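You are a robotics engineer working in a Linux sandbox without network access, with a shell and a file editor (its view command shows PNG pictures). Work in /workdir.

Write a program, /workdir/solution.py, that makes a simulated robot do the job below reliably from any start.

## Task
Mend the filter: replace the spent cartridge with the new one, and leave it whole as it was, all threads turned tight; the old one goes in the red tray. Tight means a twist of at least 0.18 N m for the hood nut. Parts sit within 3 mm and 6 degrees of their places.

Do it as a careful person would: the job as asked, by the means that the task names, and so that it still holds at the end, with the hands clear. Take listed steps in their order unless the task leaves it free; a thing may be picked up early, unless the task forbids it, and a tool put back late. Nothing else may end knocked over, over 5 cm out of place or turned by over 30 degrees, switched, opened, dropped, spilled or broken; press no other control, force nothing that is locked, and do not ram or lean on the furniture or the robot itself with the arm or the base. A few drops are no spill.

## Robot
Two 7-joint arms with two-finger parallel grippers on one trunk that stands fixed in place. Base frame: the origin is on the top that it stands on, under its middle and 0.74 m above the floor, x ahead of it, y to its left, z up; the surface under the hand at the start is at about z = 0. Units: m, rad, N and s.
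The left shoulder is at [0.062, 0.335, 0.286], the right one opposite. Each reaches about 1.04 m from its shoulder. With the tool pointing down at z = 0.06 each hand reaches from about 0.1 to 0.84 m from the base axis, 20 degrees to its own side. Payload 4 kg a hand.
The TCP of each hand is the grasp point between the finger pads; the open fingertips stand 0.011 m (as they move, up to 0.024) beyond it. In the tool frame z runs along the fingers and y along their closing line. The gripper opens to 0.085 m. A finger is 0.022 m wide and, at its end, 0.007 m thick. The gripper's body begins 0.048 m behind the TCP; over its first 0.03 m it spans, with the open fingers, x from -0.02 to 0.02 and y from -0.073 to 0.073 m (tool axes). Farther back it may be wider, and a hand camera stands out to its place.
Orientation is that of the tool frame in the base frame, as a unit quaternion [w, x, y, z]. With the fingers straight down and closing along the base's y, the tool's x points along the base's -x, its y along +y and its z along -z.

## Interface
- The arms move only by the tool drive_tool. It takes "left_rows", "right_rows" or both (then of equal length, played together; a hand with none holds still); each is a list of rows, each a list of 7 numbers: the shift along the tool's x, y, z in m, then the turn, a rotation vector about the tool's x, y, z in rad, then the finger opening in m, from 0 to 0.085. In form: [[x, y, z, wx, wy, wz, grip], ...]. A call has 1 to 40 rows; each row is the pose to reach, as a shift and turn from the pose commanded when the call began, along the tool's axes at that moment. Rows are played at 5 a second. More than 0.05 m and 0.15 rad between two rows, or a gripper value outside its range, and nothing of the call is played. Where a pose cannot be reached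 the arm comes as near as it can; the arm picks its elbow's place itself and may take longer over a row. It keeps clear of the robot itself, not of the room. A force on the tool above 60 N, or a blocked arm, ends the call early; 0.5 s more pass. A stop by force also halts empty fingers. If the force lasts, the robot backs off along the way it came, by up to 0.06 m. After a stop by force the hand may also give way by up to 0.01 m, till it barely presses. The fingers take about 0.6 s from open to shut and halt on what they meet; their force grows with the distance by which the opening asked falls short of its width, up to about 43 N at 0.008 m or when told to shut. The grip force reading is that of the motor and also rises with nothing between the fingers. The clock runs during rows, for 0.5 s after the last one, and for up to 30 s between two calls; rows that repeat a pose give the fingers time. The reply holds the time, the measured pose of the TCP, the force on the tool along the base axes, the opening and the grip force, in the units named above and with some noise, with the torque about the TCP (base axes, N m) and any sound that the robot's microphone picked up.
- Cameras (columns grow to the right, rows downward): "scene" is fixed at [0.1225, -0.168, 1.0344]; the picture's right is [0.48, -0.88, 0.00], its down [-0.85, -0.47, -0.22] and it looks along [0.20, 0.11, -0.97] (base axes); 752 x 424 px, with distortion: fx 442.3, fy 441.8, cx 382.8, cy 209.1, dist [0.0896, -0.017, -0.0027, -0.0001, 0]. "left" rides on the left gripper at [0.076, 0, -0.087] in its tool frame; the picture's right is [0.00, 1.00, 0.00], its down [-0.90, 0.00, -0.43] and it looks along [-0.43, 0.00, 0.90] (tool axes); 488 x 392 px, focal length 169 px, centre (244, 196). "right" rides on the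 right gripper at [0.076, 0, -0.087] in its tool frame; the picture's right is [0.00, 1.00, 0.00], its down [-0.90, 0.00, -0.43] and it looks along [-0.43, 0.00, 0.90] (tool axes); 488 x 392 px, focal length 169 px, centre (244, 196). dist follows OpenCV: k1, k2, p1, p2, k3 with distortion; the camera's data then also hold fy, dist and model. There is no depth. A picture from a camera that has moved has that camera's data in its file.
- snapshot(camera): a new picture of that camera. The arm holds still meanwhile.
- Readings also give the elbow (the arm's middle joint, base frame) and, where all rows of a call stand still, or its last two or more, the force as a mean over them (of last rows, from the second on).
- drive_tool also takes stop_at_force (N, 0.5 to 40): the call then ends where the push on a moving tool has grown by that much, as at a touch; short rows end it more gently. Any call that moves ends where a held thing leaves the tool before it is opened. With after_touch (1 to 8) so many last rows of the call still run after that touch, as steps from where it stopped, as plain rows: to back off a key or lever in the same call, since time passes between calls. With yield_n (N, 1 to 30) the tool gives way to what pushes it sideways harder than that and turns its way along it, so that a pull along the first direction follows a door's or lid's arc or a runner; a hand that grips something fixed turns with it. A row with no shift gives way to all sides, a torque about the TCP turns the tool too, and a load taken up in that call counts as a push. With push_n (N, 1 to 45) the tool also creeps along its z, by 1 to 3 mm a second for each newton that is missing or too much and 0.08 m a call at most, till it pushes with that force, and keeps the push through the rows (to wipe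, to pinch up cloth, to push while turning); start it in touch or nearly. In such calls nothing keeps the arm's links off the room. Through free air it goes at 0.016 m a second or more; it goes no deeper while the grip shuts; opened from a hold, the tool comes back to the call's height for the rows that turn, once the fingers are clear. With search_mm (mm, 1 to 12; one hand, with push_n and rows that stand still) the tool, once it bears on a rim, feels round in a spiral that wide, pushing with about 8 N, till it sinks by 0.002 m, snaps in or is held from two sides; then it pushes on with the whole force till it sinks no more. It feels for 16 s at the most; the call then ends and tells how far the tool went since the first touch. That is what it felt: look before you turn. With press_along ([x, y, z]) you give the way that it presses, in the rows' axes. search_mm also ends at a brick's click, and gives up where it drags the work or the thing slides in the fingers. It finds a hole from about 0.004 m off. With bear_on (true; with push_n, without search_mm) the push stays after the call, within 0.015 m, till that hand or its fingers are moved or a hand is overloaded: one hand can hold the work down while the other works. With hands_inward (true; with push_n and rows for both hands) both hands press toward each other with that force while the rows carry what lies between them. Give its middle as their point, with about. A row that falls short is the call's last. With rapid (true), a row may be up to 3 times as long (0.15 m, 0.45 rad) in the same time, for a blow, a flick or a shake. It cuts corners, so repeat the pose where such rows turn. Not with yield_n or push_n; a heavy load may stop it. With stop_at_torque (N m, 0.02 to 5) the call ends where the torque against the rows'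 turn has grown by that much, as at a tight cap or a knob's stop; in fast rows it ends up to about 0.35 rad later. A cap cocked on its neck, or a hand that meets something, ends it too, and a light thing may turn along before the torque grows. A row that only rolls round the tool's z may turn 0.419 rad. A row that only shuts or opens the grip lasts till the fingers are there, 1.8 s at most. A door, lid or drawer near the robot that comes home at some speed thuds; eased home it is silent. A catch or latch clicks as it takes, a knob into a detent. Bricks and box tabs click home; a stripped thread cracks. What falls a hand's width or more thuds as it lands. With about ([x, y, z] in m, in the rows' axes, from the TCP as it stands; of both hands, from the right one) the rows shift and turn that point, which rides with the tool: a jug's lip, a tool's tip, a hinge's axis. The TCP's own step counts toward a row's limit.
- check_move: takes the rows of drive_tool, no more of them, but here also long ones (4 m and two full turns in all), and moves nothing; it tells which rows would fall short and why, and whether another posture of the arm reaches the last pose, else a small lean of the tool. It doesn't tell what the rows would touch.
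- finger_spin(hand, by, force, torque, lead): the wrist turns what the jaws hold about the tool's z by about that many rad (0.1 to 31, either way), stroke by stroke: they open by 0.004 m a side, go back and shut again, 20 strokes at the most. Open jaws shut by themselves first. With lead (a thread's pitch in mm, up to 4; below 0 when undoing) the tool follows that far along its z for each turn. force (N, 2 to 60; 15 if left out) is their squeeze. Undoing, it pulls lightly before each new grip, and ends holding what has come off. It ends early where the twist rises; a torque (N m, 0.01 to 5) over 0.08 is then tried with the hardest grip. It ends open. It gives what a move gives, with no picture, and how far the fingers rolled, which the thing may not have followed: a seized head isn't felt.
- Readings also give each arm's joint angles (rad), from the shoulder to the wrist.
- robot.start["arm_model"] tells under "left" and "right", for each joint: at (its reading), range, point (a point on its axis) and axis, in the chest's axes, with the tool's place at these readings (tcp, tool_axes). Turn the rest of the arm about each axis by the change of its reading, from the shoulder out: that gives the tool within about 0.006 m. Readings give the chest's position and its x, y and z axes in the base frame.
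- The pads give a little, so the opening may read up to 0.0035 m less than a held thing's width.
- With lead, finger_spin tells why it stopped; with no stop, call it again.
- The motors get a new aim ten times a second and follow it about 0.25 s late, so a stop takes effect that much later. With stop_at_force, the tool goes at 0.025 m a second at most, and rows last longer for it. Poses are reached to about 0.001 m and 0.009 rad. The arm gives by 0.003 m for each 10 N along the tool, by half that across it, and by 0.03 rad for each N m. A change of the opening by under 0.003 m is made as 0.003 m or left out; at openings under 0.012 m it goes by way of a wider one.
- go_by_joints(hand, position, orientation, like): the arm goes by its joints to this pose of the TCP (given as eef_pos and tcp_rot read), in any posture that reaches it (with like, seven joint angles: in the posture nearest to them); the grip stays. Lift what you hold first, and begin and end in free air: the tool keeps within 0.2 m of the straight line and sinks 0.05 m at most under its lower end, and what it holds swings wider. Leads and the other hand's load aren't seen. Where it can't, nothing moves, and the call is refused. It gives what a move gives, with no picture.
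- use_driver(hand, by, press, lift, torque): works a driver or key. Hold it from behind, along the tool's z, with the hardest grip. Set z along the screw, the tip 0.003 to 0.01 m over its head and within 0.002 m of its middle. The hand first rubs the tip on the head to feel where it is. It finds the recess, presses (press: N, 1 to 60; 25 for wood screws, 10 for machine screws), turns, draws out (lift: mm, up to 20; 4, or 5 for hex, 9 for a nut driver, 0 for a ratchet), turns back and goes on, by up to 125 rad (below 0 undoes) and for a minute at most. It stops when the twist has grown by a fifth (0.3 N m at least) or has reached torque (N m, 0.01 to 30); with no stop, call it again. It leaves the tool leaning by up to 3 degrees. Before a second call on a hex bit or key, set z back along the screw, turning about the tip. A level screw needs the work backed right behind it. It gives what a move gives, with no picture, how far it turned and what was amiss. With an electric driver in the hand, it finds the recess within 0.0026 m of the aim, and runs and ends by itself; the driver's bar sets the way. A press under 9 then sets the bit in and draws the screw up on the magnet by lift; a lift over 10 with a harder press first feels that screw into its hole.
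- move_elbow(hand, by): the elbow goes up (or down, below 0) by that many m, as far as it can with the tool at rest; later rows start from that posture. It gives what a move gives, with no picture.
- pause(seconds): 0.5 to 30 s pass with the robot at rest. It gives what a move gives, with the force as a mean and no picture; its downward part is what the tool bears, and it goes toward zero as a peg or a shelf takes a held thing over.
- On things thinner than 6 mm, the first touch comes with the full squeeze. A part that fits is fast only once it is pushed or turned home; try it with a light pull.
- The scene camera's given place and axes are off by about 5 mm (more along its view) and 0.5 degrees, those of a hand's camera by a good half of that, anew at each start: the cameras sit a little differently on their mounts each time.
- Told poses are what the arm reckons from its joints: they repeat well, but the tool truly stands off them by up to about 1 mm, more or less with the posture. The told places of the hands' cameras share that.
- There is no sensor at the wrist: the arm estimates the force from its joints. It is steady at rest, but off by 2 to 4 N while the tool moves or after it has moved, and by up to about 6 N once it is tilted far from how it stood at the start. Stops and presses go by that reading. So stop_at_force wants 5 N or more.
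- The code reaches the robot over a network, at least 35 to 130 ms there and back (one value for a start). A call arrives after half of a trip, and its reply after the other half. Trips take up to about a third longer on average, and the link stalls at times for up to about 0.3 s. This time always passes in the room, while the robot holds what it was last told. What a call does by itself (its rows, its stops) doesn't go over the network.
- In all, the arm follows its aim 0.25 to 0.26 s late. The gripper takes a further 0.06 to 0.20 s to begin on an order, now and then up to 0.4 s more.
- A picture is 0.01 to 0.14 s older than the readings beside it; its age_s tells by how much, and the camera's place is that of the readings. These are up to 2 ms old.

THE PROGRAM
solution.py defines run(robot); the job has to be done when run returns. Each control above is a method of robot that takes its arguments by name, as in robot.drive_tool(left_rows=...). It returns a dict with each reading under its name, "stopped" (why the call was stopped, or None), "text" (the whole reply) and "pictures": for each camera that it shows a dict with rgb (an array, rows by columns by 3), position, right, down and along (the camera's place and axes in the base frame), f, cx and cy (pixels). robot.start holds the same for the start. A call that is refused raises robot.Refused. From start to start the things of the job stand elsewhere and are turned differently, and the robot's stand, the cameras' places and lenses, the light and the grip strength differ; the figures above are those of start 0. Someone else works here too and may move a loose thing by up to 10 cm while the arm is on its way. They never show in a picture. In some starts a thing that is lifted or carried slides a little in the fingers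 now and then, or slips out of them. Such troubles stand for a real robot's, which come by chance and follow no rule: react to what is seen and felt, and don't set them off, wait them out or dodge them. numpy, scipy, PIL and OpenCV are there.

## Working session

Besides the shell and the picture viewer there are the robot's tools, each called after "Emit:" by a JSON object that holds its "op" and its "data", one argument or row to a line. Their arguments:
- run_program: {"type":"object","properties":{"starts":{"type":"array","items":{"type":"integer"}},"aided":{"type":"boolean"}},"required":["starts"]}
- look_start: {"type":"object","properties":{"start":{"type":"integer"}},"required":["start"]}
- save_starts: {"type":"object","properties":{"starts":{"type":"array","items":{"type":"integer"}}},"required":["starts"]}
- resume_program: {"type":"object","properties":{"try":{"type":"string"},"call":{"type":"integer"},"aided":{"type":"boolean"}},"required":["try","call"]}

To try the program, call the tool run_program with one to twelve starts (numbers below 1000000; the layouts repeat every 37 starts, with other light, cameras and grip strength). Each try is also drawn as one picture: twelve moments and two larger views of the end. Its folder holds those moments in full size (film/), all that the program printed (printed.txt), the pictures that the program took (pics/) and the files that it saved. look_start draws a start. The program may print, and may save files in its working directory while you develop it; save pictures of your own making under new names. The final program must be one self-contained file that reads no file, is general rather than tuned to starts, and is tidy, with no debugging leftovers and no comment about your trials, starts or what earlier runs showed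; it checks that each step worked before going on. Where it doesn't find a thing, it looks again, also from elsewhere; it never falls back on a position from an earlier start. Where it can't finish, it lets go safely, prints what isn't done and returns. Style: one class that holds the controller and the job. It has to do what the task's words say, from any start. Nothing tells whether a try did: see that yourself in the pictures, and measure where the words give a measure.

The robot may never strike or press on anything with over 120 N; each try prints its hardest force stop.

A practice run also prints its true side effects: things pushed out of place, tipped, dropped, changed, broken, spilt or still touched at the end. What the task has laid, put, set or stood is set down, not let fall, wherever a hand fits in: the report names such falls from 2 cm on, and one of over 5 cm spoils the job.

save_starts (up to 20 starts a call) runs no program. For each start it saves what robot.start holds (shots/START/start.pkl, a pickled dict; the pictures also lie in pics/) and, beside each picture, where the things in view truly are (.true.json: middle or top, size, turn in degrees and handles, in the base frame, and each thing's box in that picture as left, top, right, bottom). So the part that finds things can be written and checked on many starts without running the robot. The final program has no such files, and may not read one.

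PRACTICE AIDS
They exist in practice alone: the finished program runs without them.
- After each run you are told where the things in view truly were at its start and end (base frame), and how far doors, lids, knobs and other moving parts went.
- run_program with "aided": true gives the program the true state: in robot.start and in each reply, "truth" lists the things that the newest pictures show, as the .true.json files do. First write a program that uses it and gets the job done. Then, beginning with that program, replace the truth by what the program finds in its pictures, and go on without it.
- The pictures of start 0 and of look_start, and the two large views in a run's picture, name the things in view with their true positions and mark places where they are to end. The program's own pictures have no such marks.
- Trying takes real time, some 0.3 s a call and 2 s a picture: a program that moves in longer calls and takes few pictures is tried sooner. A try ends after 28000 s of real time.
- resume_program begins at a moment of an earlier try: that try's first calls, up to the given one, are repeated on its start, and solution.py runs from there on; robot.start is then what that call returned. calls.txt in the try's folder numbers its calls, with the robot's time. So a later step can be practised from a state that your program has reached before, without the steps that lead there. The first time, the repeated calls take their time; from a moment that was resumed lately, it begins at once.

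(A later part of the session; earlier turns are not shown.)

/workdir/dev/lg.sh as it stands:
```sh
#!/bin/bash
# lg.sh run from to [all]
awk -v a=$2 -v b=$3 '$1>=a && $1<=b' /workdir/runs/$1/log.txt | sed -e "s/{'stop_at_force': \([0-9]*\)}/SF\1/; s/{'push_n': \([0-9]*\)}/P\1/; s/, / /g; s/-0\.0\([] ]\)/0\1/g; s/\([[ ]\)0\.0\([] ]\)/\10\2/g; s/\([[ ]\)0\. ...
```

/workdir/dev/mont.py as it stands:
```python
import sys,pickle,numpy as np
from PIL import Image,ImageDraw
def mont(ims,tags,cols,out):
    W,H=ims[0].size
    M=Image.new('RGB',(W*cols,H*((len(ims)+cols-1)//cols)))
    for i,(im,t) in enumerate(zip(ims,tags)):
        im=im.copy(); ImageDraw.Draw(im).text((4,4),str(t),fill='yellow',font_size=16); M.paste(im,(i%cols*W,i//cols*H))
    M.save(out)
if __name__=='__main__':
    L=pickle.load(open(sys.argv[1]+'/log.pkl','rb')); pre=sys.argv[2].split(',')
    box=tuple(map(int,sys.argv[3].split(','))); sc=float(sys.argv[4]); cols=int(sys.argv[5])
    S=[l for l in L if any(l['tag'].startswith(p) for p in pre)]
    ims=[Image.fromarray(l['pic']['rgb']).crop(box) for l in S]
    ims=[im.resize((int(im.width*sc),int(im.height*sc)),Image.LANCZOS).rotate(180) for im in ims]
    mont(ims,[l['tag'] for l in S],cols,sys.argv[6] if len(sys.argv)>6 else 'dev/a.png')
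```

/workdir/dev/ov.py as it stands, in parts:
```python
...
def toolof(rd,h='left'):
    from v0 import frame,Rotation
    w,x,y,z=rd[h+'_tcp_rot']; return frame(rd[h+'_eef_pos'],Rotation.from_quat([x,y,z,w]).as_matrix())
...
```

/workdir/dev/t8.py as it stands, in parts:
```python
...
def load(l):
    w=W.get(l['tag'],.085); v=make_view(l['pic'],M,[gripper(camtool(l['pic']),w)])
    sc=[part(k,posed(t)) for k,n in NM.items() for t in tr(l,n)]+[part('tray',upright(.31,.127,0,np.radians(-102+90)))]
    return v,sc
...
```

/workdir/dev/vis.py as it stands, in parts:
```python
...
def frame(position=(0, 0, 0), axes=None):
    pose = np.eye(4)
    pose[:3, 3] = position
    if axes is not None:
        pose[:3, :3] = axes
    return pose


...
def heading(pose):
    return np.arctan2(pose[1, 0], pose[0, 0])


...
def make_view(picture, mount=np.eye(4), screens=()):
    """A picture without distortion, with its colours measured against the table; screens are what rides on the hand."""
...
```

```bash
cd /workdir && cat > dev/rp.py <<'E'
import sys,pickle,io,contextlib,importlib.util,os,numpy as np
sys.path.insert(0,'/workdir/dev')
from PIL import Image
from mont import mont
def trace(run,upto=10**9):
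    f=open(f'/workdir/runs/{run}/trace.pkl','rb'); out=[]
    try:
        while len(out)<=upto: out.append(pickle.load(f))
    except (EOFError,pickle.UnpicklingError): pass
    return out
def pics(run,ns,box=(0,0,488,392),sc=1,cols=4,out='/workdir/dev/a.png'):
    T=trace(run,max(ns)); ims=[]
    for n in ns:
        p=list(T[n][2]['pictures'].values())[0]; im=Image.fromarray(p['rgb']).crop(box)
        ims.append(im.resize((int(im.width*sc),int(im.height*sc)),Image.LANCZOS).rotate(180))
    mont(ims,ns,min(cols,len(ns)),out)
def snaps(run): return [i for i,t in enumerate(trace(run)) if t[0]=='snapshot']
if __name__=='__main__':
    a=sys.argv; box=tuple(map(int,a[3].split(','))) if len(a)>3 else (0,0,488,392)
    pics(a[1],[int(x) for x in a[2].split(',')],box,float(a[4]) if len(a)>4 else 1,int(a[5]) if len(a)>5 else 4)
E
dev/lg.sh 017_start7 190 225 | cut -c1-130; dev/lg.sh 017_start13 275 280 all;  dev/lg.sh 017_start13 500 570 | cut -c1-200; dev/lg.sh 017_start11 320 340 all; python dev/rp.py 017_start7 8,14,20,59,200,203,206,209 100,60,388,330 1.3 4
```

```text
194 446.9 gauge | held nut [607.0 401.7 120.8] -42.1 tilt0.2 f0.82 ERR [-1.0 .7 -1.2] yaw 38.0 tilt 0 
200 458.1 spot 0 False [.58] nut [606.0 402.6 20.5] -42.1 tilt0.0 f0.19 ERR [-2.0 -.4 -.5] yaw 39.0 tilt 0
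200 458.1 TROUBLE the nut isn't seen where it was put ['put_aside' 'park']
203 460.5 spot 0 False [.59] nut [606.0 402.6 20.5] -42.1 tilt0.0 f0.21 ERR [-2.0 -.4 -.5] yaw 39.0 tilt 0
203 460.5 spot .14 False [.65] nut [606.0 402.6 20.5] -42.1 tilt0.0 f0.12 ERR [-2.0 -.4 -.5] yaw 39.0 tilt 0
207 463.6 spot .2 True [.66 .77] nut [604.9 402.2 20.5] -42.0 tilt0.0 f0.81 ERR [-3.1 -.8 -.5] yaw 39.0 tilt 0
210 466.6 spot 0 False [.57] nut [604.9 402.2 20.5] -42.0 tilt0.0 f0.21 ERR [-3.1 -.8 -.5] yaw 39.0 tilt 0
210 466.6 spot .14 False [.67] nut [604.9 402.2 20.5] -42.0 tilt0.0 f0.21 ERR [-3.1 -.8 -.5] yaw 39.0 tilt 0
214 470.0 spot .2 True [.65 .77] nut [604.9 402.3 20.5] -42.0 tilt0.0 f0.84 ERR [-3.1 -.7 -.5] yaw 39.0 tilt 0
217 473.0 spot 0 False [.58] nut [604.9 402.3 20.5] -42.0 tilt0.0 f0.91 ERR [-3.1 -.7 -.5] yaw 39.0 tilt 0
217 473.0 spot .14 False [.65] nut [604.9 402.3 20.5] -42.0 tilt0.0 f0.14 ERR [-3.1 -.7 -.5] yaw 39.0 tilt 0
221 476.4 spot .2 True [.66 .77] nut [605.0 402.2 20.5] -42.0 tilt0.0 f0.85 ERR [-3.0 -.8 -.5] yaw 39.0 tilt 0
224 479.4 spot 0 False [.58] nut [605.0 402.2 20.5] -42.0 tilt0.0 f0.88 ERR [-3.0 -.8 -.5] yaw 39.0 tilt 0
224 479.4 spot .14 False [.67] nut [605.0 402.2 20.5] -42.0 tilt0.0 f0.21 ERR [-3.0 -.8 -.5] yaw 39.0 tilt 0
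275 539.1 spot 0 True [.98] tub [251.1 -78.0 33.0] -100.6 tilt0.0 f0.84 ERR [.1 -1.0 0] yaw -101.0 tilt 0
275 539.1 seat new c [253.0 -78.3 36.0] -100.6 tilt0.0 f0.99 ERR [0 -.3 0] yaw -101.0 tilt 0
275 539.1 STEP put the hood on
276 542.8 . l 13 [-.2285 .1378 -.0014 -.0065 -.0028 1.5779 .08] -> [.0006 -.1705 .1401] w .08 g 0 F [-1.7 -1.3 -1.4] T .02 j7 .192
277 542.8 spot 0 True [.96] hood [1.4 -171.8 20.0] 78.9 tilt0.0 f0.90 ERR [.4 .2 0] yaw -101.0 tilt 0
278 547.8 . l 24 [.0007 -.0004 .1138 -.0054 -.0004 .0008 .08] SF10 -> [.0023 -.1722 .0518] w .0804 g .3 F [-1.9 -2.2 .9] T -.04 j7 .204 STOP 21: the force on the tool changed by as much as was asked; the commanded pose now lies on
278 547.8 TROUBLE the fingers met something on their way to the hood ['put_on' 'pick' 'grasp' 'reach_for']
279 550.2 . l 9 [.0004 -.0005 -.0882 0 0 0 .08] -> [.0023 -.1718 .1396] w .08 g .1 F [-2.0 -1.9 -1.7] T .04 j7 .18
280 551.2 . l 2 [.0002 .0008 -.0004 .0041 -.0018 .0016 .08] -> [.0023 -.1716 .1393] w .08 g 0 F [-2.0 -1.8 -1.8] T .01 j7 .18
501 852.0 gauge | held nut [221.7 -135.7 128.3] -30.6 tilt0.2 f0.86 ERR [-.3 -.7 .3] yaw 53.0 tilt 0 
501 852.0 spot 0 True [.94] tub [242.1 -79.5 33.0] -111.8 tilt0.0 f0.56 ERR [.1 -.5 0] yaw -112.0 tilt 0
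504 855.1 gauge tub [242.5 -79.8 33.0] -111.9 tilt0.0 f0.72 ERR [.5 -.8 0] yaw -112.0 tilt 0 | held nut [220.1 -134.4 90.2] -31.2 tilt0.3 f0.83 ERR [.1 -.4 .2] yaw 52.0 tilt 0 
508 858.7 gauge tub [242.4 -79.7 33.0] -111.8 tilt0.0 f0.69 ERR [.4 -.7 0] yaw -112.0 tilt 0 | held nut [220.2 -135.1 90.5] -31.7 tilt0.3 f0.89 ERR [.2 -.1 -.5] yaw 52.0 tilt 0 
513 863.1 gauge tub [242.1 -79.7 33.0] -111.8 tilt0.0 f0.67 ERR [.1 -.7 0] yaw -112.0 tilt 0 | held nut [219.9 -134.9 91.1] -31.2 tilt0.5 f0.83 ERR [-.1 .1 .1] yaw 52.0 tilt 1 
519 868.5 gauge tub [242.4 -79.5 33.0] -111.8 tilt0.0 f0.67 ERR [.4 -.5 0] yaw -112.0 tilt 0 | held nut [221.1 -134.0 91.4] -31.7 tilt0.3 f0.82 ERR [.1 0 -.6] yaw 52.0 tilt 0 
525 874.0 gauge tub [242.6 -79.6 33.0] -111.8 tilt0.0 f0.62 ERR [.6 -.6 0] yaw -112.0 tilt 0 | held nut [220.9 -134.7 90.2] -31.2 tilt0.2 f0.81 ERR [-.1 .3 -.8] yaw 52.0 tilt 0 
527 877.7 TROUBLE the nut met something on its way down ['put_on' 'set_down']
530 880.3 gauge | held nut [221.1 -134.0 128.2] -31.5 tilt0.8 f0.86 ERR [.1 -1.0 -.8] yaw 52.0 tilt 3 
530 880.3 spot 0 True [.95] tub [242.4 -79.8 33.0] -111.9 tilt0.0 f0.59 ERR [.4 -.8 0] yaw -112.0 tilt 0
536 886.4 gauge tub [242.4 -79.7 33.0] -111.8 tilt0.0 f0.65 ERR [.4 -.7 0] yaw -112.0 tilt 0 | held nut [219.9 -135.0 90.5] -31.6 tilt0.2 f0.86 ERR [-.1 0 -.5] yaw 52.0 tilt 2 
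539 888.9 gauge tub [242.5 -79.6 33.0] -111.8 tilt0.0 f0.65 ERR [.5 -.6 0] yaw -112.0 tilt 0 | held nut [220.6 -134.0 90.3] -31.6 tilt0.6 f0.85 ERR [-.4 0 -.7] yaw 52.0 tilt 2 
545 894.3 gauge tub [242.4 -79.9 33.0] -111.8 tilt0.0 f0.66 ERR [.4 -.9 0] yaw -112.0 tilt 0 | held nut [220.1 -133.8 90.0] -31.5 tilt0.5 f0.87 ERR [.1 .2 -1.0] yaw 52.0 tilt 1 
551 899.7 gauge tub [242.6 -80.1 33.0] -111.8 tilt0.0 f0.65 ERR [.6 -1.1 0] yaw -112.0 tilt 0 | held nut [220.0 -135.5 90.9] -31.6 tilt0.4 f0.83 ERR [0 -.5 -1.1] yaw 52.0 tilt 1 
557 905.0 gauge tub [242.4 -80.1 33.0] -111.8 tilt0.0 f0.66 ERR [.4 -1.1 0] yaw -112.0 tilt 0 | held nut [220.7 -135.3 90.3] -31.1 tilt0.2 f0.82 ERR [-.3 -.3 -.7] yaw 53.0 tilt 0 
559 908.9 TROUBLE the nut met something on its way down ['put_on' 'set_down']
562 911.5 gauge | held nut [220.5 -134.5 128.5] -31.6 tilt1.2 f0.87 ERR [-.5 -.5 -1.5] yaw 52.0 tilt 2 
562 911.5 spot 0 True [.95] tub [242.4 -79.6 33.0] -111.8 tilt0.0 f0.44 ERR [.4 -.6 0] yaw -112.0 tilt 0
565 914.6 gauge tub [242.5 -80.0 33.0] -111.7 tilt0.0 f0.66 ERR [.5 -1.0 0] yaw -112.0 tilt 0 | held nut [220.7 -134.3 90.2] -31.6 tilt0.1 f0.85 ERR [-.3 -.3 -1.8] yaw 52.0 tilt 1 
570 921.8 spot 0 True [.93] tub [240.1 -81.6 33.0] -109.8 tilt0.0 f0.57 ERR [.1 -.6 0] yaw -110.0 tilt 0
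570 921.8 seat nut [220.4 -136.2 78.5] 70.2 tilt0.0 f0.80 ERR [.4 -.2 .5] yaw 52.0 tilt 0
570 921.8 STEP tighten the second nut
320 615.3 . r 2 [-.0029 .0017 -.0006 -.0006 .0028 .0223 .054] -> [.4814 .0471 .1005] w .0619 g 29.9 F [-.9 -.5 -1.0] T -.18 j7 -.738
321 616.5 . r 2 [.0021 -.0012 .0007 0 0 0 .054] -> [.484 .0487 .0991] w .0619 g 29.8 F [-.3 -.3 -.6] T -.23 j7 -.737
322 617.5 . r 2 [-.0005 .0003 -.0007 0 0 0 .054] -> [.4828 .0489 .0999] w .0619 g 30.3 F [-.2 -.3 -1.2] T -.2 j7 -.738
323 618.5 . r 2 [.0007 .0005 .0001 0 0 0 .054] -> [.4839 .0476 .0995] w .0619 g 30.1 F [-1.0 -.4 -.5] T -.17 j7 -.735
324 619.5 . r 2 [-.0004 -.0008 -.0003 0 0 0 .054] -> [.4839 .0489 .1004] w .0619 g 30.2 F [-1.0 -.7 -.6] T -.21 j7 -.737
325 619.5 gauge tub [481.8 47.5 33.0] 1.4 tilt0.0 f0.75 ERR [.8 -.5 0] yaw 2.0 tilt 0 | held hood [483.9 49.2 90.0] 1.5 tilt0.2 f0.85 ERR [.9 .2 -1.0] yaw 2.0 tilt 1 
326 620.8 . r 2 [-.0021 .0016 0 -.0012 .0029 .0018 .054] -> [.4821 .0467 .0997] w .0619 g 29.8 F [-1.0 -.3 -.2] T -.07 j7 -.744
327 621.8 . r 2 [.0016 -.0015 -.0002 0 0 0 .054] -> [.4827 .0485 .1005] w .0619 g 30.2 F [-.6 -.7 -1.7] T -.05 j7 -.745
328 622.8 . r 2 [.001 .0003 .0006 0 0 0 .054] -> [.4837 .0486 .1002] w .0619 g 30.0 F [-.3 -.4 -1.5] T -.12 j7 -.744
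329 622.8 gauge tub [481.9 47.1 33.0] 1.5 tilt0.0 f0.76 ERR [.9 -.9 0] yaw 2.0 tilt 0 | held hood [483.8 48.7 89.9] 1.0 tilt0.2 f0.83 ERR [.8 -.3 -1.1] yaw 1.0 tilt 1 
330 624.1 . r 2 [-.002 .0015 -.0001 -.0026 .002 -.009 .054] -> [.4822 .0469 .1006] w .0619 g 29.9 F [-1.1 -.8 -.6] T -.01 j7 -.737
331 625.1 . r 2 [.0016 -.0009 .0007 0 0 0 .054] -> [.4837 .0473 .0995] w .0619 g 30.2 F [-1.4 -.4 -1.0] T .03 j7 -.735
332 626.1 . r 2 [.0001 -.0006 -.0004 0 0 0 .054] -> [.4835 .0484 .099] w .0619 g 29.6 F [-1.1 -.2 -.1] T -.06 j7 -.737
333 627.1 . r 2 [.0003 .0005 -.0009 0 0 0 .054] -> [.4847 .0483 .1004] w .0619 g 29.4 F [-1.4 -.8 -.3] T -.1 j7 -.735
334 628.1 . r 2 [-.0009 .0004 .0005 0 0 0 .054] -> [.4837 .047 .0997] w .0619 g 30.2 F [-.9 -.3 -.2] T -.12 j7 -.735
335 628.1 gauge tub [481.6 47.3 33.0] 1.6 tilt0.0 f0.75 ERR [.6 -.7 0] yaw 2.0 tilt 0 | held hood [483.4 47.4 89.7] 1.5 tilt0.2 f0.85 ERR [.4 .4 -.3] yaw 2.0 tilt 1 
336 629.4 . r 2 [-.0018 0 -.0003 -.0031 .0019 -.0029 .054] -> [.4813 .047 .1005] w .0619 g 30.0 F [-1.2 .3 -.7] T -.01 j7 -.74
337 630.4 . r 2 [.0022 -.0009 .0006 0 0 0 .054] -> [.4834 .0481 .0992] w .0619 g 29.9 F [-.6 -1.3 .2] T -.02 j7 -.738
338 630.4 gauge tub [482.2 46.8 33.0] 2.2 tilt0.0 f0.73 ERR [1.2 -1.2 0] yaw 2.0 tilt 0 | held hood [483.3 48.3 89.1] 2.0 tilt0.5 f0.86 ERR [.3 .3 -.9] yaw 2.0 tilt 1 
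339 632.5 . r 15 [-.0004 -.0001 .0272 0 0 0 .054] SF8 -> [.4841 .0486 .0953] w .0619 g 29.7 F [-1.8 .1 2.2] T -.02 j7 -.731 STOP 6: the force on the tool changed by as much as was asked; the commanded pose now lies on the row's li
340 634.0 . r 13 [.0011 -.0004 .0234 -.0009 .0148 .0011 .054] SF8 -> [.4839 .0485 .0956] w .0619 g 30.0 F [-1.6 -.3 2.0] T -.02 j7 -.733 STOP 4: the force on the tool changed by as much as was asked; the commanded pose now lies on
340 634.0 TROUBLE the hood met something on its way down ['put_on' 'set_down']Traceback (most recent call last):
  File "/workdir/dev/rp.py", line 20, in <module>
    pics(a[1],[int(x) for x in a[2].split(',')],box,float(a[4]) if len(a)>4 else 1,int(a[5]) if len(a)>5 else 4)
    ~~~~^^^^^^^^^^^^^^^^^^^^^^^^^^^^^^^^^^^^^^^^^^^^^^^^^^^^^^^^^^^^^^^^^^^^^^^^^^^^^^^^^^^^^^^^^^^^^^^^^^^^^^^^
  File "/workdir/dev/rp.py", line 14, in pics
    p=list(T[n][2]['pictures'].values())[0]; im=Image.fromarray(p['rgb']).crop(box)
      ~~~~~~~~~~~~~~~~~~~~~~~~~~~~~~~~~~^^^
IndexError: list index out of range
```

```bash
cd /workdir && cat > dev/t9.py <<'E'
from rp import *
from vis import *
from ov import toolof
for run in ('017_start0','017_start11','017_start13','017_start7'):
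    T=trace(run); last=T[0][2]; out=[]
    for h in('left','right'):
        p=last['pictures'][h]; C=np.linalg.inv(toolof(last,h))@make_view(p).told; print(run,h,'start',np.round(C[:3,3]*1e3,1),np.round(Rotation.from_matrix(C[:3,:3]).as_rotvec(),4))
    for n,(name,kw,r) in enumerate(T):
        if name=='drive_tool': last=r
        if name=='snapshot' and kw['camera']!='scene':
            h=kw['camera']; p=r['pictures'][h]
            told=frame(p['position'],Rotation.from_matrix(np.array([p['right'],p['down'],p['along']]).T).as_matrix())
            C=np.linalg.inv(toolof(last,h))@told; out.append(np.r_[C[:3,3]*1e3,Rotation.from_matrix(C[:3,:3]).as_rotvec()*1e3,heading(toolof(last,h))])
    out=np.array(out); print(h,out.mean(0).round(1),out.std(0).round(2)); print(out[5:60:6].round(1))
print({k:v for k,v in p.items() if k!='rgb'})
E
cd dev && python t9.py
```

```text
017_start0 left start [ 76.    0.6 -88.1] [-0.3503 -0.3487  1.5421]
017_start0 right start [ 76.1  -0.5 -86.7] [-0.3501 -0.3486  1.542 ]
left [ 7.6200e+01 -1.0000e-01 -8.7900e+01 -3.4870e+02 -3.4890e+02  1.5418e+03
 -1.0000e-01] [0.49 0.47 0.16 1.5  1.53 1.07 1.67]
[[ 7.6000e+01 -2.0000e-01 -8.7700e+01 -3.5010e+02 -3.5050e+02  1.5430e+03
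  -2.0000e+00]
 [ 7.6400e+01  4.0000e-01 -8.8400e+01 -3.5200e+02 -3.4930e+02  1.5409e+03
   2.8000e+00]
 [ 7.6700e+01  9.0000e-01 -8.7900e+01 -3.4980e+02 -3.5120e+02  1.5430e+03
   2.8000e+00]
 [ 7.5900e+01 -2.0000e-01 -8.8000e+01 -3.4870e+02 -3.4990e+02  1.5409e+03
  -1.4000e+00]
 [ 7.6600e+01  5.0000e-01 -8.8000e+01 -3.5130e+02 -3.4850e+02  1.5420e+03
   2.7000e+00]
 [ 7.6300e+01  5.0000e-01 -8.8000e+01 -3.5100e+02 -3.4960e+02  1.5405e+03
   2.7000e+00]
 [ 7.5900e+01 -2.0000e-01 -8.8100e+01 -3.4660e+02 -3.4930e+02  1.5420e+03
  -9.0000e-01]
 [ 7.6200e+01 -6.0000e-01 -8.7800e+01 -3.4940e+02 -3.4880e+02  1.5403e+03
  -9.0000e-01]
 [ 7.6200e+01 -7.0000e-01 -8.8100e+01 -3.4710e+02 -3.4810e+02  1.5411e+03
  -4.0000e-01]
 [ 7.5700e+01  7.0000e-01 -8.8000e+01 -3.4840e+02 -3.5070e+02  1.5417e+03
  -2.5000e+00]]
017_start11 left start [ 77.2   0.3 -88. ] [-0.3495 -0.3516  1.5427]
017_start11 right start [ 75.5   0.5 -86.5] [-0.3509 -0.3503  1.5427]
right [ 7.6500e+01  1.0000e-01 -8.6600e+01 -3.4900e+02 -3.4830e+02  1.5429e+03
  8.0000e-01] [0.53 0.63 0.21 2.03 1.86 1.04 1.55]
[[ 7.6500e+01 -9.0000e-01 -8.6400e+01 -3.4690e+02 -3.4880e+02  1.5416e+03
  -9.0000e-01]
 [ 7.6800e+01 -8.0000e-01 -8.6700e+01 -3.4650e+02 -3.4710e+02  1.5423e+03
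  -2.0000e-01]
 [ 7.6400e+01 -8.0000e-01 -8.6500e+01 -3.4850e+02 -3.5140e+02  1.5421e+03
  -1.6000e+00]
 [ 7.5600e+01  5.0000e-01 -8.6800e+01 -3.5140e+02 -3.5020e+02  1.5432e+03
   3.1000e+00]
 [ 7.6200e+01 -8.0000e-01 -8.6400e+01 -3.4810e+02 -3.5110e+02  1.5420e+03
  -1.7000e+00]
 [ 7.5700e+01  4.0000e-01 -8.6300e+01 -3.5210e+02 -3.4980e+02  1.5441e+03
   3.0000e+00]
 [ 7.6300e+01 -9.0000e-01 -8.6300e+01 -3.4690e+02 -3.5100e+02  1.5417e+03
  -1.6000e+00]
 [ 7.5400e+01 -9.0000e-01 -8.6800e+01 -3.4790e+02 -3.5150e+02  1.5405e+03
  -1.5000e+00]
 [ 7.7100e+01 -5.0000e-01 -8.6600e+01 -3.4710e+02 -3.4700e+02  1.5427e+03
   0.0000e+00]
 [ 7.7100e+01 -5.0000e-01 -8.6400e+01 -3.4780e+02 -3.4660e+02  1.5431e+03
   0.0000e+00]]
017_start13 left start [ 76.2  -0.8 -88.3] [-0.3494 -0.3464  1.5421]
017_start13 right start [ 77.2   0.6 -86.6] [-0.3494 -0.3469  1.5426]
left [ 7.6400e+01  1.0000e-01 -8.8000e+01 -3.4890e+02 -3.4920e+02  1.5422e+03
  1.0000e-01] [0.55 0.59 0.36 1.67 1.55 1.06 1.63]
[[ 7.6200e+01 -8.0000e-01 -8.8200e+01 -3.4870e+02 -3.4700e+02  1.5407e+03
  -2.7000e+00]
 [ 7.6900e+01  4.0000e-01 -8.8100e+01 -3.4930e+02 -3.5000e+02  1.5432e+03
  -3.0000e-01]
 [ 7.5700e+01 -9.0000e-01 -8.8200e+01 -3.4850e+02 -3.4670e+02  1.5410e+03
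   2.9000e+00]
 [ 7.5700e+01 -8.0000e-01 -8.8200e+01 -3.4820e+02 -3.4460e+02  1.5401e+03
   2.9000e+00]
 [ 7.5900e+01 -6.0000e-01 -8.7900e+01 -3.4810e+02 -3.4940e+02  1.5421e+03
   2.7000e+00]
 [ 7.5900e+01 -6.0000e-01 -8.8200e+01 -3.4780e+02 -3.4770e+02  1.5409e+03
   2.7000e+00]
 [ 7.7000e+01 -1.0000e-01 -8.8100e+01 -3.5030e+02 -3.4770e+02  1.5429e+03
  -1.5000e+00]
 [ 7.6800e+01 -1.0000e-01 -8.8000e+01 -3.5080e+02 -3.4820e+02  1.5428e+03
  -1.8000e+00]
 [ 7.5900e+01 -4.0000e-01 -8.6600e+01 -3.4910e+02 -3.5090e+02  1.5410e+03
   1.0000e-01]
 [ 7.6600e+01 -1.2000e+00 -8.6600e+01 -3.4860e+02 -3.4810e+02  1.5414e+03
   1.6000e+00]]
017_start7 left start [ 76.1  -0.1 -87.6] [-0.3512 -0.3491  1.5422]
017_start7 right start [ 76.9  -0.2 -86.8] [-0.3499 -0.3485  1.5422]
left [ 7.6500e+01 -0.0000e+00 -8.7600e+01 -3.4820e+02 -3.4890e+02  1.5427e+03
 -3.0000e-01] [0.44 0.34 0.18 1.3  1.13 1.04 1.32]
[[ 7.6000e+01  5.0000e-01 -8.7200e+01 -3.5000e+02 -3.4810e+02  1.5440e+03
   2.0000e+00]
 [ 7.6300e+01  5.0000e-01 -8.7700e+01 -3.4730e+02 -3.4690e+02  1.5441e+03
   1.2000e+00]
 [ 7.6400e+01  2.0000e-01 -8.7800e+01 -3.4800e+02 -3.4790e+02  1.5443e+03
   4.0000e-01]
 [ 7.6000e+01  3.0000e-01 -8.7500e+01 -3.4950e+02 -3.4890e+02  1.5433e+03
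   2.5000e+00]
 [ 7.6000e+01 -6.0000e-01 -8.7600e+01 -3.4870e+02 -3.4770e+02  1.5427e+03
  -2.2000e+00]
 [ 7.5800e+01 -4.0000e-01 -8.7200e+01 -3.5030e+02 -3.4990e+02  1.5388e+03
  -2.1000e+00]
 [ 7.6000e+01  1.0000e-01 -8.7700e+01 -3.4960e+02 -3.4930e+02  1.5433e+03
   2.6000e+00]
 [ 7.5700e+01 -6.0000e-01 -8.7600e+01 -3.5030e+02 -3.5060e+02  1.5411e+03
  -2.4000e+00]
 [ 7.6100e+01 -1.0000e-01 -8.7600e+01 -3.4860e+02 -3.5030e+02  1.5432e+03
  -2.4000e+00]
 [ 7.6700e+01  1.0000e-01 -8.7800e+01 -3.4640e+02 -3.4850e+02  1.5428e+03
   1.0000e-01]]
{'position': array([0.6813, 0.4118, 0.3283]), 'right': array([ 0.1214, -0.9926,  0.0017]), 'down': array([-0.8978, -0.109 ,  0.4268]), 'along': array([-0.4234, -0.0533, -0.9044]), 'f': 169.2, 'cx': 244.0, 'cy': 196.0, 'age_s': 0.022}
```

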